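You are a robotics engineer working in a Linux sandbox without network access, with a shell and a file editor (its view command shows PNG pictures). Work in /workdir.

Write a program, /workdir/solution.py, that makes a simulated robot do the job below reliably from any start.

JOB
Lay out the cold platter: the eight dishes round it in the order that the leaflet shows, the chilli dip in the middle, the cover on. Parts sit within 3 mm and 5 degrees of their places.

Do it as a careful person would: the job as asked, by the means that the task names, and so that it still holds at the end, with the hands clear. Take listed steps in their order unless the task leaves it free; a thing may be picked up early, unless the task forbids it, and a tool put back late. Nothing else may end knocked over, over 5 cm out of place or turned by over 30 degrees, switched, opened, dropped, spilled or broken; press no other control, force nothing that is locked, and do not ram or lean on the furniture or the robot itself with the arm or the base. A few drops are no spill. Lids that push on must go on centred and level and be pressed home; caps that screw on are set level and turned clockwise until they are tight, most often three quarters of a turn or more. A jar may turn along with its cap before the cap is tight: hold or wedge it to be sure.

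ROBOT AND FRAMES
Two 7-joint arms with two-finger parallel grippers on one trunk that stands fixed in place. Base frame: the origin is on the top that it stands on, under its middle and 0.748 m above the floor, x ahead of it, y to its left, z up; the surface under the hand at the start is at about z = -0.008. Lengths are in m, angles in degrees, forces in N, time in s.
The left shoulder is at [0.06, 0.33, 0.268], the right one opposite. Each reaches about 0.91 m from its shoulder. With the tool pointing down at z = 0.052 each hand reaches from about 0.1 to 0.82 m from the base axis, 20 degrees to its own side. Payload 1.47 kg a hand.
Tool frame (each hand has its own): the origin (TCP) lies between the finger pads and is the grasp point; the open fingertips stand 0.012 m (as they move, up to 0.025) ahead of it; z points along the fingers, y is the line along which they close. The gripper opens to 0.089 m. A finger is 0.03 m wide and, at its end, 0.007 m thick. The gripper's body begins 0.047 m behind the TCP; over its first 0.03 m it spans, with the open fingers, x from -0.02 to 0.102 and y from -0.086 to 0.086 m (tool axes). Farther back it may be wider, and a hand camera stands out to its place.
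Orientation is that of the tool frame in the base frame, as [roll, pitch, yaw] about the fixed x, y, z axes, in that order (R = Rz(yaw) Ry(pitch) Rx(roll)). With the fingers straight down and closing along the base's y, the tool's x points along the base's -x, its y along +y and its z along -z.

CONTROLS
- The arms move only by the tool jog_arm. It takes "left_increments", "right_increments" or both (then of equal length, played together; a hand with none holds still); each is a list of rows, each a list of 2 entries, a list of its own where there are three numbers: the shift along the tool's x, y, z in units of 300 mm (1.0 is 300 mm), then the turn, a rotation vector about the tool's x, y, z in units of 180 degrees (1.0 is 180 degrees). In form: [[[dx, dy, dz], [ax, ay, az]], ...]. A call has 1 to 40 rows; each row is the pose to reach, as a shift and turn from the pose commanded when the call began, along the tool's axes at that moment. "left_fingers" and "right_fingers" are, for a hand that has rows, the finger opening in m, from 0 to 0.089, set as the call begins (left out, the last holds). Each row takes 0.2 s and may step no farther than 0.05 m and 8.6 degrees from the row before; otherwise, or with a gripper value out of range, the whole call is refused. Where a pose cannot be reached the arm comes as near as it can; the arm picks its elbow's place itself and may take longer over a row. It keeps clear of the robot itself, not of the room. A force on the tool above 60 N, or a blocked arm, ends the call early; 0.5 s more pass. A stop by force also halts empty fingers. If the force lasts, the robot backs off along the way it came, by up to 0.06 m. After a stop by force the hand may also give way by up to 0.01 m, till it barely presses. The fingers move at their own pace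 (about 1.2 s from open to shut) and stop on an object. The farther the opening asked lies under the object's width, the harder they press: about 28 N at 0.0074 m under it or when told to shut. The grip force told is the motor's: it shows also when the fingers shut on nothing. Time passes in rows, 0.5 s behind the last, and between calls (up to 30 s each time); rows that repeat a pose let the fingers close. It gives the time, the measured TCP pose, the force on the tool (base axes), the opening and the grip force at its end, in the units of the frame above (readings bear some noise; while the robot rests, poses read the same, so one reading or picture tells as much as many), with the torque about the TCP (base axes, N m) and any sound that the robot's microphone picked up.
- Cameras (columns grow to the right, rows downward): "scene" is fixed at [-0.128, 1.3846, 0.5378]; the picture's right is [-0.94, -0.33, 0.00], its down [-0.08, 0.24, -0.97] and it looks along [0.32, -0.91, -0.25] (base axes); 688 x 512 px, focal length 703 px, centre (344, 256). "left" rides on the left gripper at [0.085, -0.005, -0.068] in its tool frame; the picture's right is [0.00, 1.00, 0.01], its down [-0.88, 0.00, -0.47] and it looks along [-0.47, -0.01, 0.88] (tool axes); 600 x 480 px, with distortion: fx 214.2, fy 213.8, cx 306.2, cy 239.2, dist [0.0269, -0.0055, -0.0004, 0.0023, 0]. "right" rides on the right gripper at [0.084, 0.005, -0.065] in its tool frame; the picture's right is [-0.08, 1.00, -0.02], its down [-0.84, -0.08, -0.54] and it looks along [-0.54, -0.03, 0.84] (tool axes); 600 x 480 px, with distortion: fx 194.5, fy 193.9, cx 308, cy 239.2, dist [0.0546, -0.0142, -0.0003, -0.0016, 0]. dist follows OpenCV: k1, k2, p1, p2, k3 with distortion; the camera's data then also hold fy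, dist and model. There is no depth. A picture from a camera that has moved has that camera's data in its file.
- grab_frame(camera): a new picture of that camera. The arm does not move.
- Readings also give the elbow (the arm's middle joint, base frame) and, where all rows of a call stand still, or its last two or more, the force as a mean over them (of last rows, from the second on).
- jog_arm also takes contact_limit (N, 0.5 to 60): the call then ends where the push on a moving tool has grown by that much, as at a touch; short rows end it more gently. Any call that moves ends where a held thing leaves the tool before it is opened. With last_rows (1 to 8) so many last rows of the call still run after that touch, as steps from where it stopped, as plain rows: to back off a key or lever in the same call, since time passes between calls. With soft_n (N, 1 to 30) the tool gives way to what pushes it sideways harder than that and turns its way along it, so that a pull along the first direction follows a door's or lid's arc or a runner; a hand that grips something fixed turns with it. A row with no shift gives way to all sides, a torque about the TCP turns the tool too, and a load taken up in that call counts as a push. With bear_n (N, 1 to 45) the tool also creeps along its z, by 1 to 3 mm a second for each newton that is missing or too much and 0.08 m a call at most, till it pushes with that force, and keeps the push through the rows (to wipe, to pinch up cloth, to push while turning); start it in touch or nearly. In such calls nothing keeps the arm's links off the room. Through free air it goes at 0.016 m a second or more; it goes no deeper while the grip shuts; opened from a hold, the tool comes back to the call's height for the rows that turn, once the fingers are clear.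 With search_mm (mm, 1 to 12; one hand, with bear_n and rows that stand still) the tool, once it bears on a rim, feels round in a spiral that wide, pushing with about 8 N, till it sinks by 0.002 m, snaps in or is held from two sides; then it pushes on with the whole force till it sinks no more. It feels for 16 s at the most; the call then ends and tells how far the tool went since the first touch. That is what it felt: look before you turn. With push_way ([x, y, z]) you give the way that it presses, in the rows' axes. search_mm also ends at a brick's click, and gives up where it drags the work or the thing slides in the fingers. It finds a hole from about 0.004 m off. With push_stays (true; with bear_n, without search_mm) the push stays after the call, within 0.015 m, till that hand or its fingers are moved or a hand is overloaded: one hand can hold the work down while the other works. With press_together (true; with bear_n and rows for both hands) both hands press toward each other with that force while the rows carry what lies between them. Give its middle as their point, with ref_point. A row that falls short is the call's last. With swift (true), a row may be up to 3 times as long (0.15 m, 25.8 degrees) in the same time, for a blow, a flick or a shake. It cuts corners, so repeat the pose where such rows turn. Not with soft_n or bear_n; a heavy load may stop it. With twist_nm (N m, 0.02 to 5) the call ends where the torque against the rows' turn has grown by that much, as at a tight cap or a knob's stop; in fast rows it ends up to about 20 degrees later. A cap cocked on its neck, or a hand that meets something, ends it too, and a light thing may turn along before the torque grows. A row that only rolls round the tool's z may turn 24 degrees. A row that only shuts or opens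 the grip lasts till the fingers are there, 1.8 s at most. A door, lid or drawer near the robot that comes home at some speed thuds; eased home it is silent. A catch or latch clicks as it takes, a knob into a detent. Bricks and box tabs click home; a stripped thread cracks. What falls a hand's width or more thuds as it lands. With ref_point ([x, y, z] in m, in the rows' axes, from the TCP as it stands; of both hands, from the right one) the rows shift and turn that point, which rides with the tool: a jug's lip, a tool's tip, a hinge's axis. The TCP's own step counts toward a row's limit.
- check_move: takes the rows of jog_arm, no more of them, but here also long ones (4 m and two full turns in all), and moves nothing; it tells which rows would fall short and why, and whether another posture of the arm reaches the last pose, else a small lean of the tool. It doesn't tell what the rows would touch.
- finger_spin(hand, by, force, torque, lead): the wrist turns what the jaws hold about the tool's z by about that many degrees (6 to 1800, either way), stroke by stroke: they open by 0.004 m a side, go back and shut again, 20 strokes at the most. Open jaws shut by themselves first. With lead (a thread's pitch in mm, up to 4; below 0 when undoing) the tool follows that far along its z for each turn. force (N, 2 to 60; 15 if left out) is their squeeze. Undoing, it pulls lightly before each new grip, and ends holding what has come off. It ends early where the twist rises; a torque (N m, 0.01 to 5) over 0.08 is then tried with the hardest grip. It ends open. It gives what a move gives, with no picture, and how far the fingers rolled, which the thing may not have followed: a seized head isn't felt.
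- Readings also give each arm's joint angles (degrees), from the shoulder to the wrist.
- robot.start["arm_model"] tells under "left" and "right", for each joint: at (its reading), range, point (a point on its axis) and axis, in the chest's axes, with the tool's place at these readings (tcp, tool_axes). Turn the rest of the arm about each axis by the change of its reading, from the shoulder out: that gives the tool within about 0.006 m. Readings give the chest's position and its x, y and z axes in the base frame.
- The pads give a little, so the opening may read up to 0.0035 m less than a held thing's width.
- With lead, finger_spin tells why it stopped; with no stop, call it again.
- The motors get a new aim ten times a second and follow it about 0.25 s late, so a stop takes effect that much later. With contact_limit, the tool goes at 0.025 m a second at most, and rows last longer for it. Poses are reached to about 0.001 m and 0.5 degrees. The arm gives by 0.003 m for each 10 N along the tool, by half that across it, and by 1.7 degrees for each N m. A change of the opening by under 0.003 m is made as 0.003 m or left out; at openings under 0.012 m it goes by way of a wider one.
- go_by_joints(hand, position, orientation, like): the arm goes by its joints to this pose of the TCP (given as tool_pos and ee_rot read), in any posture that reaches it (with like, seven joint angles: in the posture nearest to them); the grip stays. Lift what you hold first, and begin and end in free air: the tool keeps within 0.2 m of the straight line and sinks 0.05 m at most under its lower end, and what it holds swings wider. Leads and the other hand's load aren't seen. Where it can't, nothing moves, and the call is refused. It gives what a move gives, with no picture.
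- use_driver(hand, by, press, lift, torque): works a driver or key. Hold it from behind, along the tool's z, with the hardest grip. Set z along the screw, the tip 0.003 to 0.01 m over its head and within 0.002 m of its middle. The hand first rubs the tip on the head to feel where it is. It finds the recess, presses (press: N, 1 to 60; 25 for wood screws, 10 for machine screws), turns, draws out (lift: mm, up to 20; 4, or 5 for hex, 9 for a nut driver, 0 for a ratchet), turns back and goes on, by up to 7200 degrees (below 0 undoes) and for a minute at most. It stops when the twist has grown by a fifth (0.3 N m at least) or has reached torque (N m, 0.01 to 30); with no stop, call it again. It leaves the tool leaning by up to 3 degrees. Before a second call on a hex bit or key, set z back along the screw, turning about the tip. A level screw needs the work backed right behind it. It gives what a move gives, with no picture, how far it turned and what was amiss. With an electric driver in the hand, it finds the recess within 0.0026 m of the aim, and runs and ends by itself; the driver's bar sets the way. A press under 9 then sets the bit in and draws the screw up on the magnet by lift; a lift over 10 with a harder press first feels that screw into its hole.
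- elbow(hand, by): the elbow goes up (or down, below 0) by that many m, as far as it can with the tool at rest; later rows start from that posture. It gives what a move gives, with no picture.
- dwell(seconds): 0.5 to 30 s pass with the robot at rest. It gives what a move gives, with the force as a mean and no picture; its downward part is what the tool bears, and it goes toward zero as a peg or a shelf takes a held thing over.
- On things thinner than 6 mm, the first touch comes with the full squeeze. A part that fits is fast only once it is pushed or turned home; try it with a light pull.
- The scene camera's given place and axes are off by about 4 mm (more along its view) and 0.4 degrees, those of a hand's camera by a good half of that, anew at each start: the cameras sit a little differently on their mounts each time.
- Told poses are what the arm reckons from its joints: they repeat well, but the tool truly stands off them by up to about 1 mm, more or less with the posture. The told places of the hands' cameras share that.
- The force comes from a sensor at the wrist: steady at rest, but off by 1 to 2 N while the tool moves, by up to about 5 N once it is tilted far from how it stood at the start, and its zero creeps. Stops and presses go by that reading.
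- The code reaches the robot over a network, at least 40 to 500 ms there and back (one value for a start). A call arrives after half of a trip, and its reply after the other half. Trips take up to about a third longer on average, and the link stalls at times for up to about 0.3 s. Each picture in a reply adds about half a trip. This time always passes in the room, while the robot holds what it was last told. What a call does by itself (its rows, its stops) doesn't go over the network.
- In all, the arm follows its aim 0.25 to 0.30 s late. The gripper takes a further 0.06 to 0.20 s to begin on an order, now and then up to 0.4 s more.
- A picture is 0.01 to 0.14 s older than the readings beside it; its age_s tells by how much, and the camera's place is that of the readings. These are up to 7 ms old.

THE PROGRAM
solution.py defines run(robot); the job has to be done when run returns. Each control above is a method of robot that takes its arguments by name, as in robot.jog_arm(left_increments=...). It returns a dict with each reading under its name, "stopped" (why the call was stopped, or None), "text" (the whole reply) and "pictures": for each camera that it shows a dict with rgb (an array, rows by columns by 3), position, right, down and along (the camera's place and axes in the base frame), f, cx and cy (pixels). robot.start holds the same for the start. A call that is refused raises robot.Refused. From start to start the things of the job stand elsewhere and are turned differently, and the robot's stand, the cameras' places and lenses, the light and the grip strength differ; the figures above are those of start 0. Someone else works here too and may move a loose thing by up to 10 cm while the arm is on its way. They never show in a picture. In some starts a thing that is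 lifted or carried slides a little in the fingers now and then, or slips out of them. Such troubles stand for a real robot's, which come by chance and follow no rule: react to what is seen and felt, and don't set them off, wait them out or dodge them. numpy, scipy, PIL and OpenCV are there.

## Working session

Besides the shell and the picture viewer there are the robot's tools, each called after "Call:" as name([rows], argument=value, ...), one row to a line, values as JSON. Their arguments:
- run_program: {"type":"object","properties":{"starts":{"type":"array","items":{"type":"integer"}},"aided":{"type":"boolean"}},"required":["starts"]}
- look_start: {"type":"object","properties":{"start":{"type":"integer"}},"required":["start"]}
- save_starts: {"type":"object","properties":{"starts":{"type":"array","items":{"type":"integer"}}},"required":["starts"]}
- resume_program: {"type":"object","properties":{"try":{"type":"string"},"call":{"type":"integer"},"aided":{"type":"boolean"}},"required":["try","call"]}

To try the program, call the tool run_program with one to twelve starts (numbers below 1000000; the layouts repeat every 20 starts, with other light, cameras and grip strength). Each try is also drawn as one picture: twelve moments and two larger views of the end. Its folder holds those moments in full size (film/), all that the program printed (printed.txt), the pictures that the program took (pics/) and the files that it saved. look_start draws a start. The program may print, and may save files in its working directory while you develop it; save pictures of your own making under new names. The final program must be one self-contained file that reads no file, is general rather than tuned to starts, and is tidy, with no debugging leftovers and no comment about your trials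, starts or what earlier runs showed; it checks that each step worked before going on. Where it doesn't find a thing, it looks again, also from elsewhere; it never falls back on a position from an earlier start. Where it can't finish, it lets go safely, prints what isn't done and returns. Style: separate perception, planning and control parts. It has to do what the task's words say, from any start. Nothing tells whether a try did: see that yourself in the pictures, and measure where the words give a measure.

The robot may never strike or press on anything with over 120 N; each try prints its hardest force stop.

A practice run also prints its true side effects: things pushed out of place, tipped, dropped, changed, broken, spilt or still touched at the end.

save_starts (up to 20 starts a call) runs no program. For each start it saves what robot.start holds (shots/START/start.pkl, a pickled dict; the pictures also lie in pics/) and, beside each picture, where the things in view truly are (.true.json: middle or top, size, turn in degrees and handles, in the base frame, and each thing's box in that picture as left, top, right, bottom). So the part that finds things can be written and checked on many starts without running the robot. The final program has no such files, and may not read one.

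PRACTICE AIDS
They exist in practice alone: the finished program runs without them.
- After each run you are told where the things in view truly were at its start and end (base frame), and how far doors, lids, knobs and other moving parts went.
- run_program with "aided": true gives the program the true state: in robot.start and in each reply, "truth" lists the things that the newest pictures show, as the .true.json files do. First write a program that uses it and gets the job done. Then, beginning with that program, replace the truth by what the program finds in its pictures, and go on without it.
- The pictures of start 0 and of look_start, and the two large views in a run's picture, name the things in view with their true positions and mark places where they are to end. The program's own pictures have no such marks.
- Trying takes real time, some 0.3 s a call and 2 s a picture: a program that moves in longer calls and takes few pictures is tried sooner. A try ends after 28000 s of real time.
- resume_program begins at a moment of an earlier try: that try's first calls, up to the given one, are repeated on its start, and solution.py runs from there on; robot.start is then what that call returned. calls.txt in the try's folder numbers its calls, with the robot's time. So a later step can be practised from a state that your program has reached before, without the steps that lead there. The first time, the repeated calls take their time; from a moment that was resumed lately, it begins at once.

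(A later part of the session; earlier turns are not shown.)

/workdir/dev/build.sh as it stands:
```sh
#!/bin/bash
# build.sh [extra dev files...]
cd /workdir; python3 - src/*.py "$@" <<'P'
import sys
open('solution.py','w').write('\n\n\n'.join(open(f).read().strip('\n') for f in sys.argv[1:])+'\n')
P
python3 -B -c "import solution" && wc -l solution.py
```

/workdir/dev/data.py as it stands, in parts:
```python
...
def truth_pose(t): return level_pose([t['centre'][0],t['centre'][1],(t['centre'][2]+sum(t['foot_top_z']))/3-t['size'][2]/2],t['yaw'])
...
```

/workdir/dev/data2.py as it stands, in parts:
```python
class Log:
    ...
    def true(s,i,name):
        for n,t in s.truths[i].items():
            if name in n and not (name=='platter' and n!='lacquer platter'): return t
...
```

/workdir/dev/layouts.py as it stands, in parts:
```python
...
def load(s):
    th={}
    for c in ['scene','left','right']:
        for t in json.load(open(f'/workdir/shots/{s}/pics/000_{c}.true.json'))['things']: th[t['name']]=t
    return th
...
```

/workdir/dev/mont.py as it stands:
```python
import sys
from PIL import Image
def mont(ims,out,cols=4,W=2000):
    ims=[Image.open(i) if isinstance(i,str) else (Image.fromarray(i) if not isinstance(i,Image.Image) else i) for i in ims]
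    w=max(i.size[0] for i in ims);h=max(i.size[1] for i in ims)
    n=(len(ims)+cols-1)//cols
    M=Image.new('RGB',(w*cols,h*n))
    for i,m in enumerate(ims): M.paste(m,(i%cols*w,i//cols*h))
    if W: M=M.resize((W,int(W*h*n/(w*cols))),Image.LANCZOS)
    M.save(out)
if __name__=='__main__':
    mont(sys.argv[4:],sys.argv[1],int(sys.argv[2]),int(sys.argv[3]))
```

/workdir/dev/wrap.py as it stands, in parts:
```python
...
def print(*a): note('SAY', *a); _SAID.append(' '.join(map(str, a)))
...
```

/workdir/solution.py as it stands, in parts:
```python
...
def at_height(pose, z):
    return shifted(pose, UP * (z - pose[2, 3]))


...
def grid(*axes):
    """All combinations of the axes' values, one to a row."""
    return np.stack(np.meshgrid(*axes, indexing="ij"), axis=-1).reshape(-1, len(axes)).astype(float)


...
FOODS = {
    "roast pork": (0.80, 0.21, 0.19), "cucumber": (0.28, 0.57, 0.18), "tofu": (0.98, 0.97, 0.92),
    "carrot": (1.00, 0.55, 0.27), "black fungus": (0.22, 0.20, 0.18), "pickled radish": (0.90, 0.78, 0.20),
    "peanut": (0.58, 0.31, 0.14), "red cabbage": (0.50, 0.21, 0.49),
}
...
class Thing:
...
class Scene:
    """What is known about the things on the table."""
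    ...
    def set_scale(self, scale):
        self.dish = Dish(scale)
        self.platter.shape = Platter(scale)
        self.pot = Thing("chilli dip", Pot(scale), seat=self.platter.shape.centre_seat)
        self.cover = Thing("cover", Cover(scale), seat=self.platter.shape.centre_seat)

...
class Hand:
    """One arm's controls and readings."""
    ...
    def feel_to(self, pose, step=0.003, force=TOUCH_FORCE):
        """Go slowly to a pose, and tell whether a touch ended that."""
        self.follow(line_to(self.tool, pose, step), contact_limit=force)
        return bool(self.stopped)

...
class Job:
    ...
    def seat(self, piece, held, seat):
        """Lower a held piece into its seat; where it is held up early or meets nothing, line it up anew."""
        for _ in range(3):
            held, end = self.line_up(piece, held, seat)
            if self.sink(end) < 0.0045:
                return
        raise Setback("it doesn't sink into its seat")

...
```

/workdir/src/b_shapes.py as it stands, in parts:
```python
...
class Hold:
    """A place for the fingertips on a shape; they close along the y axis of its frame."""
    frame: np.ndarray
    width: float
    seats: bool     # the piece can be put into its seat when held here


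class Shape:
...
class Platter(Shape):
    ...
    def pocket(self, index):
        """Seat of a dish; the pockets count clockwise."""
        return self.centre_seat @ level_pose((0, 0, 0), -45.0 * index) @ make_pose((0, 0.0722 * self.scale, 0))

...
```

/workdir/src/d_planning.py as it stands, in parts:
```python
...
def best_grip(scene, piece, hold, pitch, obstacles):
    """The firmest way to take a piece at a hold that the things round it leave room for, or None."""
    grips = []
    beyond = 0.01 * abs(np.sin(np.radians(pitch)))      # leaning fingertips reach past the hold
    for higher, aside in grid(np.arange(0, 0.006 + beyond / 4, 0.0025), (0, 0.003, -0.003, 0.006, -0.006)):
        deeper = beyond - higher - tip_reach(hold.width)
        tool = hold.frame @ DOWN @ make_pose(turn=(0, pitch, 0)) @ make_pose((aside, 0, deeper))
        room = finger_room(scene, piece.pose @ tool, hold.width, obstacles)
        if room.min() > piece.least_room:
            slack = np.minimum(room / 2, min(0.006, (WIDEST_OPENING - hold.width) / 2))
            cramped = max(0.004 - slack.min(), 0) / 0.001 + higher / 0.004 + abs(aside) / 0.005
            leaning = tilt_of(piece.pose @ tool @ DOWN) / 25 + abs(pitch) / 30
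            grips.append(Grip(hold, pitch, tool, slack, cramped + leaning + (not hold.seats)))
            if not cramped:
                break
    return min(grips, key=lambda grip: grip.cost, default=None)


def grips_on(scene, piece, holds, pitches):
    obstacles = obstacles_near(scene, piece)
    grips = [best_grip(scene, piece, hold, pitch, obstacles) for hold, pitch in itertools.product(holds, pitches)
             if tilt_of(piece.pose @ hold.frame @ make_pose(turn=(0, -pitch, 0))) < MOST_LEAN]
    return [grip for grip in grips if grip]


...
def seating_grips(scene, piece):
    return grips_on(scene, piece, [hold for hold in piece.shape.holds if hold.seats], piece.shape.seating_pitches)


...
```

```bash
cd /workdir && cat > dev/measure.py <<'E'
import sys,numpy as np
for l in sys.stdin:
    n,*r=l.split(';'); P,*D,pot,cov=[np.array(x.split(),float) for x in r]; D=np.array(D); d=D[:,:2]-P[:2]
    a=P[2]+45*np.round((np.degrees(np.arctan2(d[0,1],d[0,0]))-P[2])/45)-45*np.arange(8); R=np.hypot(*d.T).mean()
    e=np.hypot(*(d-R*np.c_[np.cos(np.radians(a)),np.sin(np.radians(a))]).T)
    print(n,'ring r %.1f dish %.1f mm %.0f deg, pot %.1f, cover %.1f'%(R,e.max(),abs((D[:,2]+90-a+180)%360-180).max(),np.hypot(*(pot-P[:2])),np.hypot(*(cov-P[:2]))))
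E
python3 dev/measure.py <<'E'
70113;286 -110 -125;358 -97 -80;346 -152 -125;300 -182 -170;245 -170 146;214 -124 101;226 -69 56;274 -38 10;329 -50 -34;287 -110;287 -110
81234;309 -53 50;239 -60 95;256 -8 50;304 17 5;354 0 -40;379 -46 -85;363 -97 -130;316 -123 -175;265 -107 141;309 -53;309 -54
92355;340 -81 -147;278 -122 123;267 -65 78;301 -19 33;357 -8 -12;403 -41 -57;413 -98 -102;381 -143 -147;325 -154 168;340 -81;340 -81
130476;334 -228 -119;299 -291 151;264 -248 106;271 -192 61;314 -158 15;369 -165 -29;404 -209 -74;397 -263 -120;353 -298 -164;333 -228;334 -228
241597;320 -52 2;248 -55 92;268 -2 47;318 20 2;369 1 -43;392 -50 -88;373 -101 -133;323 -123 -179;272 -104 137;320 -51;319 -52
352618;372 -180 157;348 -117 22;400 -118 -24;436 -155 -68;435 -207 -114;398 -243 -159;346 -243 157;309 -205 112;310 -153 66;373 -180;373 -180
463739;362 -68 -128;419 -112 -128;371 -140 -173;317 -124 142;291 -77 98;306 -23 52;354 4 7;406 -12 -39;433 -60 -83;362 -68;362 -68
574840;315 -247 -90;316 -172 0;368 -194 -44;390 -247 -90;368 -298 -135;315 -321 -180;264 -299 135;242 -247 90;263 -194 45;315 -247;316 -246
685952;343 -272 -72;320 -201 18;376 -207 -27;414 -249 -72;409 -306 -116;366 -343 -162;310 -338 153;271 -294 108;277 -238 63;343 -272;343 -272
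796068;363 -182 68;390 -118 -22;427 -155 -67;427 -207 -112;390 -245 -157;338 -245 158;301 -208 113;300 -156 68;336 -118 23;363 -182;364 -182
E
d=runs/027_start70113; sed -n 20,38p $d/calls.txt | tr '\n' ';'; echo; ls $d/pics/*.png | sed -n 11,18p; python3 dev/mont.py /tmp/m.png 4 1400 $(ls $d/pics/*.png | sed -n 11,17p) $(ls $d/pics/*.png | tail -1)
```

```text
70113 ring r 73.2 dish 1.3 mm 1 deg, pot 1.0, cover 1.0
81234 ring r 69.9 dish 1.1 mm 1 deg, pot 0.0, cover 1.0
92355 ring r 74.5 dish 1.6 mm 0 deg, pot 0.0, cover 0.0
130476 ring r 72.4 dish 1.0 mm 1 deg, pot 1.0, cover 0.0
241597 ring r 71.8 dish 1.2 mm 1 deg, pot 1.0, cover 1.0
352618 ring r 68.1 dish 1.5 mm 1 deg, pot 1.0, cover 1.0
463739 ring r 71.9 dish 1.0 mm 1 deg, pot 0.0, cover 0.0
574840 ring r 74.1 dish 1.5 mm 1 deg, pot 0.0, cover 1.4
685952 ring r 74.3 dish 1.6 mm 1 deg, pot 0.0, cover 0.0
796068 ring r 68.6 dish 1.4 mm 0 deg, pot 0.0, cover 1.0
20 37.0 s jog_arm;21 37.1 s grab_frame;22 38.1 s jog_arm;23 41.9 s jog_arm;24 42.9 s jog_arm;25 42.9 s grab_frame;26 44.7 s jog_arm;27 44.7 s grab_frame;28 45.6 s jog_arm;29 49.6 s jog_arm;30 50.6 s jog_arm;31 50.6 s grab_frame;32 59.5 s jog_arm;33 59.7 s grab_frame;34 62.1 s jog_arm;35 62.2 s grab_frame;36 71.5 s jog_arm;37 71.6 s grab_frame;38 74.6 s jog_arm;
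runs/027_start70113/pics/024_right.png
runs/027_start70113/pics/026_right.png
runs/027_start70113/pics/031_right.png
runs/027_start70113/pics/033_right.png
runs/027_start70113/pics/038_right.png
runs/027_start70113/pics/041_right.png
runs/027_start70113/pics/043_right.png
runs/027_start70113/pics/046_right.png
```

View /tmp/m.png

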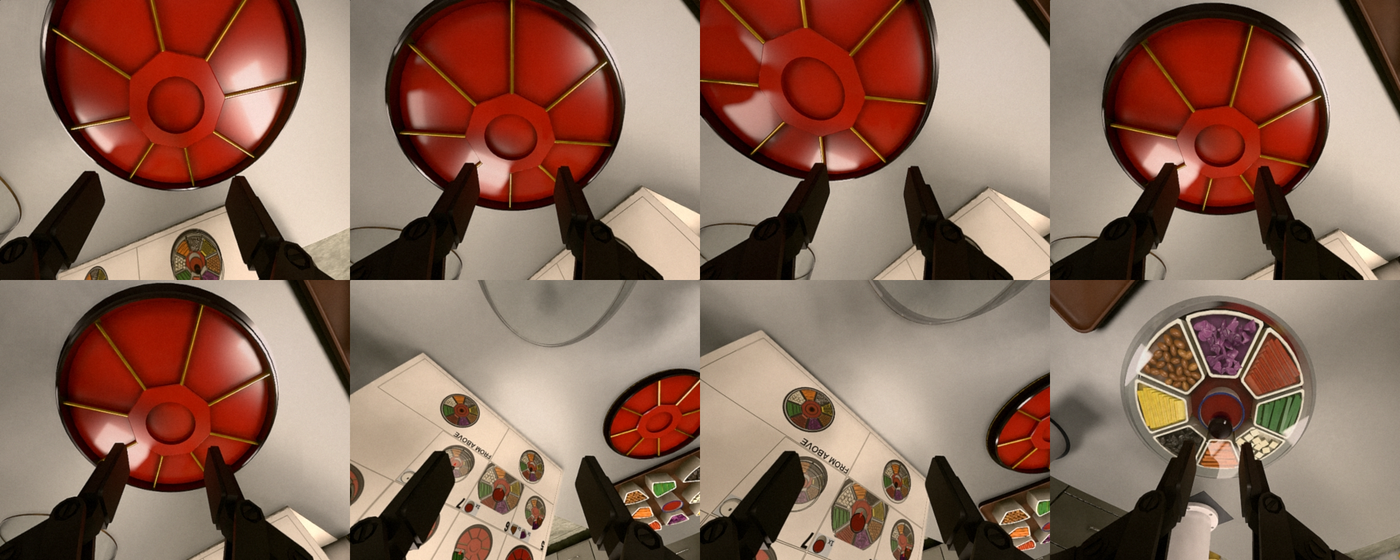

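Call:
run_program(starts=[801101,812202,823303,834404,845505,856606,867707,878809,889910,901011])

```text
start 801101: the program ran to its end; ended at 413 s after 250 calls; force stops 0; side effects: none; picture: runs/028_start801101/film.png
truly, at the start (base frame, m): lacquer platter middle [0.346, -0.018, 0.003], turned -106.0 degrees; roast pork dish middle [0.496, 0.281, 0.012], turned 114.0 degrees; cucumber dish middle [0.41, 0.173, 0.012], turned 36.0 degrees; tofu dish middle [0.431, 0.357, 0.012], turned -131.0 degrees; carrot dish middle [0.345, 0.366, 0.012], turned 121.0 degrees; black fungus dish middle [0.497, 0.169, 0.012], turned -106.0 degrees; pickled radish dish middle [0.519, 0.359, 0.012], turned 121.0 degrees; peanut dish middle [0.325, 0.176, 0.012], turned -110.0 degrees; red cabbage dish middle [0.325, 0.285, 0.012], turned -164.0 degrees; chilli dip pot middle [0.427, 0.256, 0.015], turned -157.0 degrees; platter cover middle [0.274, -0.303, 0.029], turned -47.0 degrees; brown tray middle [0.417, 0.263, 0.0], turned -93.0 degrees; cold platter leaflet middle [0.583, -0.313, 0.126], turned -92.0 degrees; jug middle [0.879, -0.142, 0.167], turned -110.0 degrees
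truly, at the end (base frame, m): lacquer platter middle [0.285, -0.044, 0.003], turned -107.0 degrees; roast pork dish middle [0.224, -0.078, 0.015], turned 118.0 degrees; cucumber dish middle [0.218, -0.025, 0.015], turned 73.0 degrees; tofu dish middle [0.252, 0.017, 0.015], turned 28.0 degrees; carrot dish middle [0.304, 0.023, 0.015], turned -16.0 degrees; black fungus dish middle [0.347, -0.012, 0.015], turned -62.0 degrees; pickled radish dish middle [0.352, -0.064, 0.015], turned -107.0 degrees; peanut dish middle [0.319, -0.106, 0.015], turned -151.0 degrees; red cabbage dish middle [0.266, -0.111, 0.015], turned 163.0 degrees; chilli dip pot middle [0.285, -0.045, 0.019], turned 156.0 degrees; platter cover middle [0.285, -0.045, 0.036], turned -33.0 degrees
Clockwise on the leaflet: roast pork, cucumber, tofu, carrot, black fungus, pickled radish, peanut, red cabbage
The platter is laid out and covered.

start 812202: the program ran to its end; ended at 524 s after 280 calls; force stops 0; side effects: none; picture: runs/028_start812202/film.png
truly, at the start (base frame, m): lacquer platter middle [0.344, -0.104, 0.007], turned 152.0 degrees; roast pork dish middle [0.441, 0.34, 0.015], turned -108.0 degrees; cucumber dish middle [0.447, 0.122, 0.015], turned -136.0 degrees; tofu dish middle [0.297, 0.226, 0.015], turned 127.0 degrees; carrot dish middle [0.353, 0.344, 0.015], turned -119.0 degrees; black fungus dish middle [0.27, 0.3, 0.015], turned 82.0 degrees; pickled radish dish middle [0.294, 0.121, 0.015], turned 51.0 degrees; peanut dish middle [0.365, 0.114, 0.015], turned -19.0 degrees; red cabbage dish middle [0.443, 0.228, 0.015], turned -25.0 degrees; chilli dip pot middle [0.37, 0.237, 0.018], turned -96.0 degrees; platter cover middle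 [0.392, -0.476, 0.032], turned -30.0 degrees; brown tray middle [0.361, 0.227, 0.004], turned -90.0 degrees
truly, at the end (base frame, m): lacquer platter middle [0.344, -0.104, 0.007], turned 152.0 degrees; roast pork dish middle [0.404, -0.137, 0.019], turned -118.0 degrees; cucumber dish middle [0.364, -0.169, 0.019], turned -163.0 degrees; tofu dish middle [0.313, -0.165, 0.019], turned 152.0 degrees; carrot dish middle [0.279, -0.125, 0.019], turned 107.0 degrees; black fungus dish middle [0.284, -0.073, 0.019], turned 62.0 degrees; pickled radish dish middle [0.325, -0.039, 0.019], turned 17.0 degrees; peanut dish middle [0.376, -0.045, 0.019], turned -28.0 degrees; red cabbage dish middle [0.409, -0.085, 0.019], turned -73.0 degrees; chilli dip pot middle [0.344, -0.105, 0.022], turned -139.0 degrees; platter cover middle [0.344, -0.105, 0.039], turned 1.0 degrees
Clockwise on the leaflet: roast pork, cucumber, tofu, carrot, black fungus, pickled radish, peanut, red cabbage
The cover: it isn't where it was; looking again.
The platter is laid out and covered.

start 823303: the program ran to its end; ended at 541 s after 288 calls; force stops 0; side effects: none; picture: runs/028_start823303/film.png
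truly, at the start (base frame, m): lacquer platter middle [0.271, -0.062, 0.004], turned -91.0 degrees; roast pork dish middle [0.224, 0.14, 0.013], turned -156.0 degrees; cucumber dish middle [0.393, 0.141, 0.013], turned 95.0 degrees; tofu dish middle [0.395, 0.321, 0.013], turned 172.0 degrees; carrot dish middle [0.223, 0.315, 0.013], turned 32.0 degrees; black fungus dish middle [0.24, 0.221, 0.013], turned 82.0 degrees; pickled radish dish middle [0.393, 0.224, 0.013], turned -47.0 degrees; peanut dish middle [0.311, 0.138, 0.013], turned 93.0 degrees; red cabbage dish middle [0.3, 0.321, 0.013], turned 117.0 degrees; chilli dip pot middle [0.323, 0.246, 0.016], turned -118.0 degrees; platter cover middle [0.291, -0.34, 0.031], turned -95.0 degrees; brown tray middle [0.314, 0.234, 0.001], turned -88.0 degrees; cold platter leaflet middle [0.579, -0.36, 0.127], turned -88.0 degrees; jug middle [0.825, -0.158, 0.167], turned -134.0 degrees
truly, at the end (base frame, m): lacquer platter middle [0.223, -0.083, 0.004], turned -92.0 degrees; roast pork dish middle [0.295, -0.086, 0.017], turned -92.0 degrees; cucumber dish middle [0.273, -0.136, 0.017], turned -137.0 degrees; tofu dish middle [0.221, -0.154, 0.017], turned 178.0 degrees; carrot dish middle [0.17, -0.133, 0.017], turned 133.0 degrees; black fungus dish middle [0.151, -0.081, 0.017], turned 88.0 degrees; pickled radish dish middle [0.174, -0.029, 0.017], turned 43.0 degrees; peanut dish middle [0.226, -0.012, 0.017], turned -2.0 degrees; red cabbage dish middle [0.277, -0.034, 0.017], turned -47.0 degrees; chilli dip pot middle [0.223, -0.082, 0.02], turned -147.0 degrees; platter cover middle [0.223, -0.083, 0.039], turned -52.0 degrees
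Clockwise on the leaflet: roast pork, cucumber, tofu, carrot, black fungus, pickled radish, peanut, red cabbage
The platter is laid out and covered.

start 834404: the program ran to its end; ended at 548 s after 278 calls; force stops 0; side effects: none; picture: runs/028_start834404/film.png
truly, at the start (base frame, m): lacquer platter middle [0.371, -0.09, 0.009], turned -99.0 degrees; roast pork dish middle [0.476, 0.144, 0.017], turned 113.0 degrees; cucumber dish middle [0.348, 0.359, 0.017], turned 67.0 degrees; tofu dish middle [0.504, 0.33, 0.017], turned -152.0 degrees; carrot dish middle [0.321, 0.266, 0.017], turned 68.0 degrees; black fungus dish middle [0.312, 0.166, 0.017], turned 74.0 degrees; pickled radish dish middle [0.393, 0.145, 0.017], turned -78.0 degrees; peanut dish middle [0.426, 0.344, 0.017], turned -65.0 degrees; red cabbage dish middle [0.494, 0.239, 0.017], turned -21.0 degrees; chilli dip pot middle [0.417, 0.235, 0.021], turned 155.0 degrees; platter cover middle [0.27, -0.428, 0.036], turned -127.0 degrees; brown tray middle [0.411, 0.249, 0.004], turned -100.0 degrees; cold platter leaflet middle [0.581, -0.357, 0.131], turned -103.0 degrees; blue tray middle [0.493, 0.38, -0.134], turned -100.0 degrees; cross frame middle [0.444, 0.433, -0.126], turned -100.0 degrees
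truly, at the end (base frame, m): lacquer platter middle [0.371, -0.09, 0.009], turned -99.0 degrees; roast pork dish middle [0.383, -0.017, 0.022], turned -9.0 degrees; cucumber dish middle [0.431, -0.047, 0.022], turned -54.0 degrees; tofu dish middle [0.445, -0.101, 0.022], turned -99.0 degrees; carrot dish middle [0.415, -0.151, 0.022], turned -144.0 degrees; black fungus dish middle [0.359, -0.164, 0.022], turned 171.0 degrees; pickled radish dish middle [0.31, -0.134, 0.022], turned 126.0 degrees; peanut dish middle [0.297, -0.078, 0.022], turned 81.0 degrees; red cabbage dish middle [0.327, -0.029, 0.022], turned 36.0 degrees; chilli dip pot middle [0.37, -0.09, 0.025], turned 132.0 degrees; platter cover middle [0.371, -0.091, 0.044], turned -64.0 degrees
Clockwise on the leaflet: roast pork, cucumber, tofu, carrot, black fungus, pickled radish, peanut, red cabbage
The platter is laid out and covered.

start 845505: the program ran to its end; ended at 580 s after 302 calls; force stops 0; side effects: none; picture: runs/028_start845505/film.png
truly, at the start (base frame, m): lacquer platter middle [0.245, -0.08, 0.003], turned 24.0 degrees; roast pork dish middle [0.195, 0.199, 0.011], turned -70.0 degrees; cucumber dish middle [0.373, 0.385, 0.011], turned -49.0 degrees; tofu dish middle [0.282, 0.396, 0.011], turned -144.0 degrees; carrot dish middle [0.223, 0.29, 0.011], turned 34.0 degrees; black fungus dish middle [0.216, 0.379, 0.011], turned 36.0 degrees; pickled radish dish middle [0.378, 0.191, 0.011], turned -67.0 degrees; peanut dish middle [0.281, 0.198, 0.011], turned 79.0 degrees; red cabbage dish middle [0.384, 0.283, 0.011], turned 99.0 degrees; chilli dip pot middle [0.286, 0.303, 0.014], turned 166.0 degrees; platter cover middle [0.255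, -0.417, 0.028], turned -170.0 degrees; brown tray middle [0.29, 0.285, 0.0], turned -91.0 degrees; cold platter leaflet middle [0.525, -0.333, 0.126], turned -96.0 degrees
truly, at the end (base frame, m): lacquer platter middle [0.245, -0.08, 0.003], turned 23.0 degrees; roast pork dish middle [0.308, -0.107, 0.015], turned -112.0 degrees; cucumber dish middle [0.271, -0.144, 0.015], turned -157.0 degrees; tofu dish middle [0.219, -0.143, 0.015], turned 158.0 degrees; carrot dish middle [0.181, -0.107, 0.015], turned 114.0 degrees; black fungus dish middle [0.181, -0.054, 0.015], turned 68.0 degrees; pickled radish dish middle [0.218, -0.016, 0.015], turned 23.0 degrees; peanut dish middle [0.271, -0.016, 0.015], turned -22.0 degrees; red cabbage dish middle [0.308, -0.053, 0.015], turned -68.0 degrees; chilli dip pot middle [0.244, -0.08, 0.018], turned 100.0 degrees; platter cover middle [0.244, -0.081, 0.036], turned -75.0 degrees; red mooncake box right back ear middle [0.083, -0.572, -0.145], turned to 0.0 degrees (shut 90.0, open 0.0); red mooncake box right lid wing middle [0.159, -0.568, -0.145], turned to 0.0 degrees (shut 90.0, open 0.0); red mooncake box right side middle [0.007, -0.566, -0.145], turned to 0.0 degrees (shut 90.0, open 0.0); red mooncake box lid middle [0.164, -0.481, -0.145], turned to -0.0 degrees (shut 90.0, open 0.0); red mooncake box back wall middle [0.092, -0.475, -0.145], turned to -0.0 degrees (shut 90.0, open 0.0)
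truly, parts that move: red mooncake box left side turns from 90 (shut) to 0 (open) degrees: 0 at the start, 0 to 0 on the way, 0 at the end; red mooncake box left front ear turns from 90 (shut) to 0 (open) degrees: -0 at the start, -0 to -0 on the way, -0 at the end; red mooncake box lid turns from 90 (shut) to 0 (open) degrees: -0 at the start, -0 to -0 on the way, -0 at the end; red mooncake box right lid wing turns from 90 (shut) to 0 (open) degrees: 0 at the start, 0 to 0 on the way, 0 at the end; red mooncake box back wall turns from 90 (shut) to 0 (open) degrees: -0 at the start, -0 to -0 on the way, -0 at the end; red mooncake box right back ear turns from 90 (shut) to 0 (open) degrees: 0 at the start, 0 to 0 on the way, 0 at the end; red mooncake box right side turns from 90 (shut) to 0 (open) degrees: 0 at the start, 0 to 0 on the way, 0 at the end
Clockwise on the leaflet: roast pork, cucumber, tofu, carrot, black fungus, pickled radish, peanut, red cabbage
The platter is laid out and covered.

start 856606: the program ran to its end; ended at 544 s after 310 calls; force stops 0; side effects: none; picture: runs/028_start856606/film.png
truly, at the start (base frame, m): lacquer platter middle [0.379, -0.168, 0.01], turned 1.0 degrees; roast pork dish middle [0.385, 0.253, 0.019], turned -4.0 degrees; cucumber dish middle [0.204, 0.289, 0.019], turned 118.0 degrees; tofu dish middle [0.293, 0.306, 0.019], turned -165.0 degrees; carrot dish middle [0.228, 0.206, 0.019], turned 17.0 degrees; black fungus dish middle [0.242, 0.118, 0.019], turned -91.0 degrees; pickled radish dish middle [0.383, 0.333, 0.019], turned 22.0 degrees; peanut dish middle [0.406, 0.146, 0.019], turned -124.0 degrees; red cabbage dish middle [0.328, 0.126, 0.019], turned -45.0 degrees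; chilli dip pot middle [0.311, 0.222, 0.022], turned 179.0 degrees; platter cover middle [0.421, -0.511, 0.038], turned -45.0 degrees; brown tray middle [0.311, 0.222, 0.005], turned -79.0 degrees; cold platter leaflet middle [0.631, -0.171, 0.132], turned -78.0 degrees
truly, at the end (base frame, m): lacquer platter middle [0.379, -0.169, 0.01], turned 1.0 degrees; roast pork dish middle [0.382, -0.246, 0.023], turned -179.0 degrees; cucumber dish middle [0.325, -0.224, 0.023], turned 136.0 degrees; tofu dish middle [0.302, -0.17, 0.023], turned 92.0 degrees; carrot dish middle [0.324, -0.114, 0.023], turned 45.0 degrees; black fungus dish middle [0.379, -0.091, 0.023], turned 1.0 degrees; pickled radish dish middle [0.433, -0.112, 0.023], turned -43.0 degrees; peanut dish middle [0.456, -0.168, 0.023], turned -89.0 degrees; red cabbage dish middle [0.435, -0.223, 0.023], turned -134.0 degrees; chilli dip pot middle [0.379, -0.169, 0.027], turned 165.0 degrees; platter cover middle [0.38, -0.169, 0.047], turned 31.0 degrees
Clockwise on the leaflet: roast pork, cucumber, tofu, carrot, black fungus, pickled radish, peanut, red cabbage
The platter is laid out and covered.

start 867707: the program ran to its end; ended at 651 s after 340 calls; force stops 0; side effects: none; picture: runs/028_start867707/film.png
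truly, at the start (base frame, m): lacquer platter middle [0.3, -0.055, 0.005], turned -137.0 degrees; roast pork dish middle [0.31, 0.282, 0.014], turned -148.0 degrees; cucumber dish middle [0.48, 0.376, 0.014], turned 108.0 degrees; tofu dish middle [0.397, 0.378, 0.014], turned -92.0 degrees; carrot dish middle [0.462, 0.247, 0.014], turned 94.0 degrees; black fungus dish middle [0.468, 0.161, 0.014], turned -170.0 degrees; pickled radish dish middle [0.303, 0.187, 0.014], turned -110.0 degrees; peanut dish middle [0.321, 0.385, 0.014], turned 12.0 degrees; red cabbage dish middle [0.381, 0.194, 0.014], turned -110.0 degrees; chilli dip pot middle [0.392, 0.275, 0.017], turned 26.0 degrees; platter cover middle [0.287, -0.377, 0.031], turned -93.0 degrees; brown tray middle [0.392, 0.275, 0.002], turned -95.0 degrees; cold platter leaflet middle [0.614, -0.278, 0.128], turned -95.0 degrees
truly, at the end (base frame, m): lacquer platter middle [0.3, -0.055, 0.005], turned -137.0 degrees; roast pork dish middle [0.349, -0.105, 0.018], turned -136.0 degrees; cucumber dish middle [0.299, -0.125, 0.018], turned 179.0 degrees; tofu dish middle [0.249, -0.104, 0.018], turned 134.0 degrees; carrot dish middle [0.23, -0.053, 0.018], turned 89.0 degrees; black fungus dish middle [0.251, -0.004, 0.018], turned 44.0 degrees; pickled radish dish middle [0.302, 0.015, 0.018], turned -1.0 degrees; peanut dish middle [0.352, -0.006, 0.018], turned -47.0 degrees; red cabbage dish middle [0.37, -0.057, 0.018], turned -91.0 degrees; chilli dip pot middle [0.3, -0.054, 0.021], turned -5.0 degrees; platter cover middle [0.3, -0.054, 0.039], turned -35.0 degrees
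Clockwise on the leaflet: roast pork, cucumber, tofu, carrot, black fungus, pickled radish, peanut, red cabbage
The carrot: it doesn't sink into its seat; looking again.
The carrot: it doesn't sink into its seat; looking again.
The platter is laid out and covered.

start 878809: the program ran to its end; ended at 474 s after 246 calls; force stops 0; side effects: none; picture: runs/028_start878809/film.png
truly, at the start (base frame, m): lacquer platter middle [0.331, -0.172, 0.003], turned 18.0 degrees; roast pork dish middle [0.275, 0.068, 0.011], turned -92.0 degrees; cucumber dish middle [0.353, 0.23, 0.011], turned -167.0 degrees; tofu dish middle [0.357, 0.04, 0.011], turned 49.0 degrees; carrot dish middle [0.425, 0.061, 0.011], turned -114.0 degrees; black fungus dish middle [0.274, 0.162, 0.011], turned -118.0 degrees; pickled radish dish middle [0.277, 0.248, 0.011], turned 163.0 degrees; peanut dish middle [0.439, 0.149, 0.011], turned -57.0 degrees; red cabbage dish middle [0.44, 0.25, 0.011], turned 112.0 degrees; chilli dip pot middle [0.352, 0.142, 0.015], turned 167.0 degrees; platter cover middle [0.232, -0.448, 0.03], turned 77.0 degrees; brown tray middle [0.358, 0.15, -0.001], turned -91.0 degrees; cold platter leaflet middle [0.564, -0.424, 0.125], turned -97.0 degrees
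truly, at the end (base frame, m): lacquer platter middle [0.331, -0.172, 0.003], turned 18.0 degrees; roast pork dish middle [0.309, -0.1, 0.016], turned 17.0 degrees; cucumber dish middle [0.365, -0.105, 0.016], turned -27.0 degrees; tofu dish middle [0.403, -0.149, 0.016], turned -73.0 degrees; carrot dish middle [0.398, -0.207, 0.016], turned -117.0 degrees; black fungus dish middle [0.354, -0.243, 0.016], turned -163.0 degrees; pickled radish dish middle [0.298, -0.238, 0.016], turned 152.0 degrees; peanut dish middle [0.26, -0.195, 0.016], turned 108.0 degrees; red cabbage dish middle [0.265, -0.137, 0.016], turned 62.0 degrees; chilli dip pot middle [0.332, -0.172, 0.019], turned 123.0 degrees; platter cover middle [0.332, -0.172, 0.039], turned 121.0 degrees
Clockwise on the leaflet: roast pork, cucumber, tofu, carrot, black fungus, pickled radish, peanut, red cabbage
The platter is laid out and covered.

start 889910: the program ran to its end; ended at 452 s after 258 calls; force stops 0; side effects: none; picture: runs/028_start889910/film.png
truly, at the start (base frame, m): lacquer platter middle [0.31, -0.1, 0.006], turned 2.0 degrees; roast pork dish middle [0.277, 0.354, 0.015], turned 57.0 degrees; cucumber dish middle [0.361, 0.339, 0.015], turned -24.0 degrees; tofu dish middle [0.243, 0.269, 0.015], turned -159.0 degrees; carrot dish middle [0.232, 0.179, 0.015], turned 56.0 degrees; black fungus dish middle [0.299, 0.152, 0.015], turned -108.0 degrees; pickled radish dish middle [0.433, 0.314, 0.015], turned -153.0 degrees; peanut dish middle [0.409, 0.234, 0.015], turned 90.0 degrees; red cabbage dish middle [0.374, 0.153, 0.015], turned 80.0 degrees; chilli dip pot middle [0.329, 0.262, 0.018], turned 76.0 degrees; platter cover middle [0.298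, -0.424, 0.032], turned -114.0 degrees; brown tray middle [0.325, 0.247, 0.003], turned -105.0 degrees
truly, at the end (base frame, m): lacquer platter middle [0.31, -0.1, 0.006], turned 2.0 degrees; roast pork dish middle [0.358, -0.05, 0.019], turned -43.0 degrees; cucumber dish middle [0.38, -0.098, 0.019], turned -88.0 degrees; tofu dish middle [0.362, -0.148, 0.018], turned -134.0 degrees; carrot dish middle [0.313, -0.17, 0.018], turned -178.0 degrees; black fungus dish middle [0.263, -0.151, 0.018], turned 137.0 degrees; pickled radish dish middle [0.241, -0.102, 0.018], turned 92.0 degrees; peanut dish middle [0.26, -0.053, 0.018], turned 47.0 degrees; red cabbage dish middle [0.308, -0.03, 0.018], turned 2.0 degrees; chilli dip pot middle [0.311, -0.1, 0.022], turned 48.0 degrees; platter cover middle [0.31, -0.1, 0.04], turned -36.0 degrees
Clockwise on the leaflet: roast pork, cucumber, tofu, carrot, black fungus, pickled radish, peanut, red cabbage
The platter is laid out and covered.

start 901011: the program ran to its end; ended at 594 s after 321 calls; force stops 0; side effects: none; picture: runs/028_start901011/film.png
truly, at the start (base frame, m): lacquer platter middle [0.327, 0.003, 0.003], turned -87.0 degrees; roast pork dish middle [0.243, 0.206, 0.012], turned -71.0 degrees; cucumber dish middle [0.41, 0.198, 0.012], turned 66.0 degrees; tofu dish middle [0.385, 0.395, 0.012], turned -177.0 degrees; carrot dish middle [0.323, 0.202, 0.012], turned 82.0 degrees; black fungus dish middle [0.235, 0.293, 0.012], turned -48.0 degrees; pickled radish dish middle [0.223, 0.4, 0.012], turned 153.0 degrees; peanut dish middle [0.411, 0.303, 0.012], turned -49.0 degrees; red cabbage dish middle [0.299, 0.393, 0.012], turned -113.0 degrees;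 chilli dip pot middle [0.336, 0.304, 0.015], turned 63.0 degrees; platter cover middle [0.332, -0.304, 0.031], turned -47.0 degrees; cold platter leaflet middle [0.613, -0.105, 0.125], turned -81.0 degrees; brown tray middle [0.322, 0.304, -0.001], turned -83.0 degrees
truly, at the end (base frame, m): lacquer platter middle [0.327, 0.003, 0.003], turned -87.0 degrees; roast pork dish middle [0.33, -0.073, 0.017], turned -178.0 degrees; cucumber dish middle [0.275, -0.054, 0.017], turned 138.0 degrees; tofu dish middle [0.25, 0.001, 0.017], turned 93.0 degrees; carrot dish middle [0.27, 0.056, 0.017], turned 47.0 degrees; black fungus dish middle [0.325, 0.081, 0.017], turned 2.0 degrees; pickled radish dish middle [0.379, 0.06, 0.017], turned -43.0 degrees; peanut dish middle [0.405, 0.006, 0.017], turned -88.0 degrees; red cabbage dish middle [0.384, -0.049, 0.017], turned -133.0 degrees; chilli dip pot middle [0.327, 0.004, 0.02], turned 20.0 degrees; platter cover middle [0.327, 0.002, 0.04], turned -30.0 degrees
Clockwise on the leaflet: roast pork, cucumber, tofu, carrot, black fungus, pickled radish, peanut, red cabbage
The platter is laid out and covered.
```

```bash
cd /workdir && python3 dev/measure.py <<'E'
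801101;285 -44 -107;224 -78 118;218 -25 73;252 17 28;304 23 -16;347 -12 -62;352 -64 -107;319 -106 -151;266 -111 163;285 -45;285 -45
812202;344 -104 152;404 -137 -118;364 -169 -163;313 -165 152;279 -125 107;284 -73 62;325 -39 17;376 -45 -28;409 -85 -73;344 -105;344 -105
823303;223 -83 -92;295 -86 -92;273 -136 -137;221 -154 178;170 -133 133;151 -81 88;174 -29 43;226 -12 -2;277 -34 -47;223 -82;223 -83
834404;371 -90 -99;383 -17 -9;431 -47 -54;445 -101 -99;415 -151 -144;359 -164 171;310 -134 126;297 -78 81;327 -29 36;370 -90;371 -91
845505;245 -80 23;308 -107 -112;271 -144 -157;219 -143 158;181 -107 114;181 -54 68;218 -16 23;271 -16 -22;308 -53 -68;244 -80;244 -81
856606;379 -169 1;382 -246 -179;325 -224 136;302 -170 92;324 -114 45;379 -91 1;433 -112 -43;456 -168 -89;435 -223 -134;379 -169;380 -169
867707;300 -55 -137;349 -105 -136;299 -125 179;249 -104 134;230 -53 89;251 -4 44;302 15 -1;352 -6 -47;370 -57 -91;300 -54;300 -54
878809;331 -172 18;309 -100 17;365 -105 -27;403 -149 -73;398 -207 -117;354 -243 -163;298 -238 152;260 -195 108;265 -137 62;332 -172;332 -172
889910;310 -100 2;358 -50 -43;380 -98 -88;362 -148 -134;313 -170 -178;263 -151 137;241 -102 92;260 -53 47;308 -30 2;311 -100;310 -100
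901011;327 3 -87;330 -73 -178;275 -54 138;250 1 93;270 56 47;325 81 2;379 60 -43;405 6 -88;384 -49 -133;327 4;327 2
E
for s in 801101 823303 834404; do echo $s $(sed -n 20,36p runs/028_start$s/calls.txt | awk '{printf "%s", substr($4,1,1)}'); done
d=runs/028_start867707; python3 - <<'E'
import glob,json,sys,numpy as np
sys.path.insert(0,'/workdir/dev'); from mont import mont
fs=sorted(glob.glob('/workdir/runs/028_start867707/pics/*.png')); P=[np.array(json.load(open(f[:-3]+'json'))['position']) for f in fs]
k=[i for i in range(len(fs)-2) if np.linalg.norm(P[i]-P[i+1])<.012 and np.linalg.norm(P[i]-P[i+2])<.012]; print(k)
mont([fs[k[0]],fs[k[-1]],fs[-1]],'/tmp/m.png',3,1400)
E
cmp solution.py runs/028_start901011/solution.py && echo same file
```

```text
801101 ring r 69.8 dish 1.4 mm 1 deg, pot 1.0, cover 1.0
812202 ring r 67.9 dish 1.4 mm 0 deg, pot 1.0, cover 1.0
823303 ring r 72.2 dish 1.3 mm 0 deg, pot 1.0, cover 0.0
834404 ring r 74.8 dish 1.1 mm 0 deg, pot 1.0, cover 1.0
845505 ring r 68.9 dish 1.5 mm 1 deg, pot 1.0, cover 1.4
856606 ring r 77.5 dish 1.7 mm 1 deg, pot 0.0, cover 1.0
867707 ring r 70.4 dish 1.8 mm 1 deg, pot 1.0, cover 1.0
878809 ring r 74.9 dish 1.4 mm 1 deg, pot 1.0, cover 1.0
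889910 ring r 69.7 dish 1.2 mm 1 deg, pot 1.0, cover 0.0
901011 ring r 77.3 dish 2.2 mm 1 deg, pot 1.0, cover 1.0
801101 jgjgjgjgjgjgjgjgj
823303 jgjgjjjgjgjjjgjgj
834404 gjgjjjgjgjgjgggjg
[44, 54]
same file
```

View /tmp/m.png

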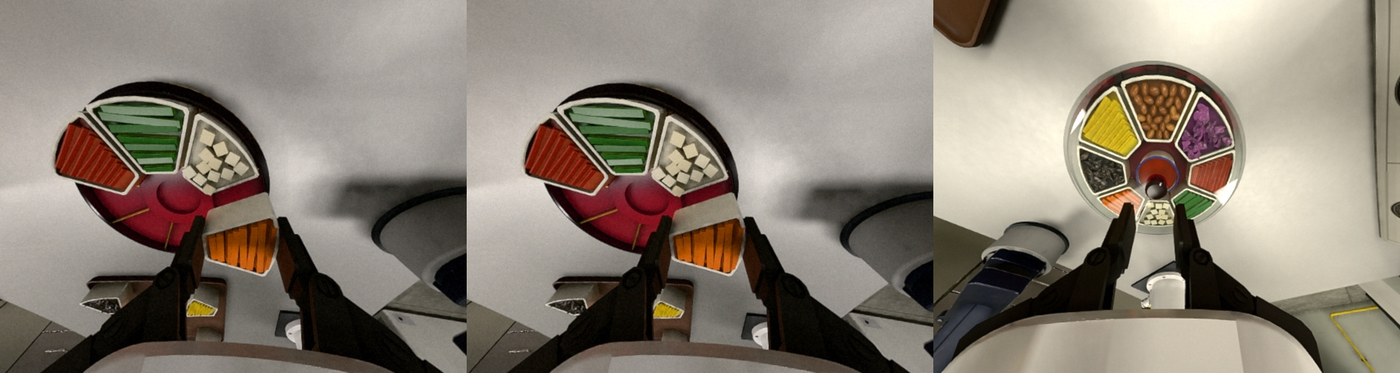

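```bash
cd /workdir && d=runs/028_start867707; ls $d/pics/*.png | head -4 | xargs -n1 basename | tr '\n' ' '; awk '$4=="grab_frame"{g++} g>=41&&g<=43{printf "%s:%s%s ", $1,$2,substr($4,1,1)}' $d/calls.txt
```

```text
000_left.png 000_right.png 000_scene.png 002_left.png 127:266.9g 128:268.6j 129:269.6j 130:272.0j 131:273.4j 132:275.1j 133:277.9j 134:278.2g 135:279.7j 136:283.0j 137:284.3j 138:285.6j 139:286.9j 140:287.9j 141:288.2g 142:289.6j 143:292.6j 144:293.9j 145:295.2j 146:296.5j 147:297.5j 
```

```bash
cd /workdir && cp solution.py /tmp/final_solution.py && cat > dev/sink_test.py <<'E'
def run(robot):
    r = robot.start; n = min(('left', 'right'), key=lambda n: r[n + '_tool_pos'][2])
    h = Hand.__new__(Hand); h.robot, h.name = robot, n; rd = h.read
    def read(r):
        rd(r); t = [t for t in r.get('truth') or [] if 'carrot' in t['name']]
        print(n, r[n + '_tool_pos'], r[n + '_wrist_force'], r[n + '_ft_torque'], h.stopped[28:70], [(x['centre'], x['yaw'], x['tilt']) for x in t])
    h.read = read; h.read(r); print(h.joints)
    for _ in range(3): h.feel_to(at_height(h.tool, .034))
    if 'pictures' in r: robot.grab_frame(camera=n)
E
dev/build.sh dev/sink_test.py
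```

```text
1830 solution.py
```

Call:
resume_program(try="028_start867707", call=135, aided=true)

```text
start 867707: the program ran to its end; ended at 286 s after 4 calls; force stops 0; side effects: cp tofu is still touched; cp carrot is still touched; picture: runs/029_start867707/film.png
truly, at the start (base frame, m): lacquer platter middle [0.3, -0.055, 0.005], turned -137.0 degrees; roast pork dish middle [0.31, 0.282, 0.014], turned -148.0 degrees; cucumber dish middle [0.48, 0.376, 0.014], turned 108.0 degrees; tofu dish middle [0.397, 0.378, 0.014], turned -92.0 degrees; carrot dish middle [0.462, 0.247, 0.014], turned 94.0 degrees; black fungus dish middle [0.468, 0.161, 0.014], turned -170.0 degrees; pickled radish dish middle [0.303, 0.187, 0.014], turned -110.0 degrees; peanut dish middle [0.321, 0.385, 0.014], turned 12.0 degrees; red cabbage dish middle [0.381, 0.194, 0.014], turned -110.0 degrees; chilli dip pot middle [0.392, 0.275, 0.017], turned 26.0 degrees; platter cover middle [0.287, -0.377, 0.031], turned -93.0 degrees; brown tray middle [0.392, 0.275, 0.002], turned -95.0 degrees; cold platter leaflet middle [0.614, -0.278, 0.128], turned -95.0 degrees
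truly, at the end (base frame, m): lacquer platter middle [0.3, -0.055, 0.005], turned -137.0 degrees; roast pork dish middle [0.349, -0.105, 0.018], turned -136.0 degrees; cucumber dish middle [0.299, -0.125, 0.018], turned 179.0 degrees; tofu dish middle [0.25, -0.103, 0.018], turned 133.0 degrees; carrot dish middle [0.23, -0.053, 0.033], turned 89.0 degrees; black fungus dish middle [0.468, 0.161, 0.014], turned -170.0 degrees; pickled radish dish middle [0.303, 0.187, 0.014], turned -110.0 degrees; peanut dish middle [0.321, 0.385, 0.014], turned 12.0 degrees; red cabbage dish middle [0.381, 0.194, 0.014], turned -110.0 degrees; chilli dip pot middle [0.392, 0.275, 0.017], turned 26.0 degrees; platter cover middle [0.287, -0.377, 0.031], turned -93.0 degrees; brown tray middle [0.392, 0.275, 0.002], turned -95.0 degrees; cold platter leaflet middle [0.614, -0.278, 0.128], turned -95.0 degrees
left [0.2309, -0.058, 0.0835] [-0.2, 0.3, -1.1] [-0.05, -0.02, 0.02]  [([0.231, -0.053, 0.063], 89.0, 1)]
[33.6, 5.8, 32.5, 137.7, -5.1, 37.2, -21.0]
left [0.2309, -0.0582, 0.054] [-0.7, 0.7, 0.6] [0.0, -0.07, 0.03] ): the force on the tool changed by as muc [([0.23, -0.053, 0.033], 89.0, 1)]
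left [0.2307, -0.0579, 0.054] [-0.5, 0.0, -1.1] [0.0, -0.06, 0.02] : the force on the tool changed by as much [([0.23, -0.053, 0.033], 89.0, 1)]
left [0.2307, -0.0581, 0.0539] [-0.5, 0.6, 0.6] [0.01, -0.08, 0.03] : the force on the tool changed by as much [([0.23, -0.053, 0.033], 89.0, 1)]
```

```bash
cd /workdir && dev/build.sh && cmp solution.py /tmp/final_solution.py && echo restored
```

```text
1819 solution.py
restored
```

```bash
cd /workdir && cp -r src /tmp/src_v20 && cat > /tmp/e.py <<'E'
def edit(p,a,b):
    s=open(p).read(); assert s.count(a)==1,(p,a[:40],s.count(a)); open(p,'w').write(s.replace(a,b))
edit('src/b_shapes.py','''    seats: bool     # the piece can be put into its seat when held here
''','''    seats: bool             # the piece can be put into its seat when held here
    play: float = 0.006     # how far aside the fingertips may be
''')
edit('src/d_planning.py','''    for higher, aside in grid(np.arange(0, 0.006 + beyond / 4, 0.0025), (0, 0.003, -0.003, 0.006, -0.006)):
''','''    for higher, aside in grid(np.arange(0, 0.006 + beyond / 4, 0.0025), hold.play * np.array([0, 0.5, -0.5, 1, -1])):
''')
edit('src/d_planning.py','''    return grips_on(scene, piece, [hold for hold in piece.shape.holds if hold.seats], piece.shape.seating_pitches)
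''','''    """Grips so close to a piece's middle that the fingers clear its neighbours at the seat."""
    holds = [replace(hold, play=0.003) for hold in piece.shape.holds if hold.seats]
    return grips_on(scene, piece, holds, piece.shape.seating_pitches)
''')
E
python3 /tmp/e.py; cat > /tmp/a.py <<'E'
exec(open('/workdir/dev/pre.py').read())
seen=set()
for d in sorted(glob.glob('/workdir/runs/0*/log.pkl'))[::-1]:
    d=d[:-8]; lay=int(d.split('start')[-1])%20
    if lay in seen or d.split('/')[-1][:3] in('018','019','011','005'): continue
    seen.add(lay); L=Log(d); i=45; sc=Scene(); sc.set_scale(L.scale); sc.table=L.table
    for th,n in ((sc.platter,'platter'),(sc.pot,'chilli'),(sc.cover,'cover')): th.pose=truth_pose(L.true(i,n))
    sc.dishes=[Thing(n,sc.dish,truth_pose(L.true(i,n))) for n in FOODS]; o=[]
    for k,p in enumerate(sc.dishes):
        a=seating_grips(sc,p); b=grips_on(sc,p,p.shape.holds[:2],[0])
        f=lambda g:(round(g[0].slack.min()*1000,1),round(g[0].tool[0,3]*1000,1),round(g[0].cost,1)) if g else None
        if not a or a[0].cost>1: o.append((p.name[:6],f(a),f(b)))
        p.pose=sc.platter.pose@sc.platter.shape.pocket(k)
    if o: print(lay,o)
print(len(seen))
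E
python3 /tmp/a.py; dev/build.sh; awk 'length>120' solution.py; python3 dev/lint.py | grep -v undefined
```

```text
12 [('black ', (5.8, 0.0, 1.2), (5.8, 0.0, 1.2))]
7 [('carrot', (2.8, -1.5, 1.5), (4.2, -6.0, 1.2))]
6 [('roast ', (3.3, 0.0, 1.9), (3.3, 0.0, 1.9))]
11 [('roast ', (4.0, 0.0, 1.2), (4.0, 0.0, 1.2))]
10 [('carrot', (3.1, 0.0, 2.2), (3.1, 0.0, 2.2)), ('black ', (4.2, 0.0, 1.3), (4.2, 0.0, 1.3))]
1 [('roast ', (1.7, 0.0, 2.3), (1.7, 0.0, 2.3))]
9 [('black ', (2.4, 1.5, 1.9), (2.0, 0.0, 2.0))]
4 [('cucumb', (4.9, 0.0, 1.2), (4.9, 0.0, 1.2))]
17 [('peanut', (3.9, 1.5, 1.7), (3.9, 3.0, 2.0))]
14 [('tofu', (2.8, 0.0, 1.2), (2.8, 0.0, 1.2))]
0 [('roast ', (3.7, 0.0, 1.6), (3.7, 0.0, 1.6))]
16 [('roast ', None, (1.0, -6.0, 4.2)), ('carrot', (1.0, 0.0, 3.6), (1.0, 0.0, 3.6))]
19 [('cucumb', (4.7, 0.0, 1.2), (4.7, 0.0, 1.2)), ('tofu', (4.2, 0.0, 1.2), (4.2, 0.0, 1.2))]
13 [('roast ', (3.8, 0.0, 1.4), (3.8, 0.0, 1.4)), ('cucumb', (4.9, 0.0, 1.2), (4.9, 0.0, 1.2))]
20
1822 solution.py
local unused scan_lines eye
local unused lines eye
```

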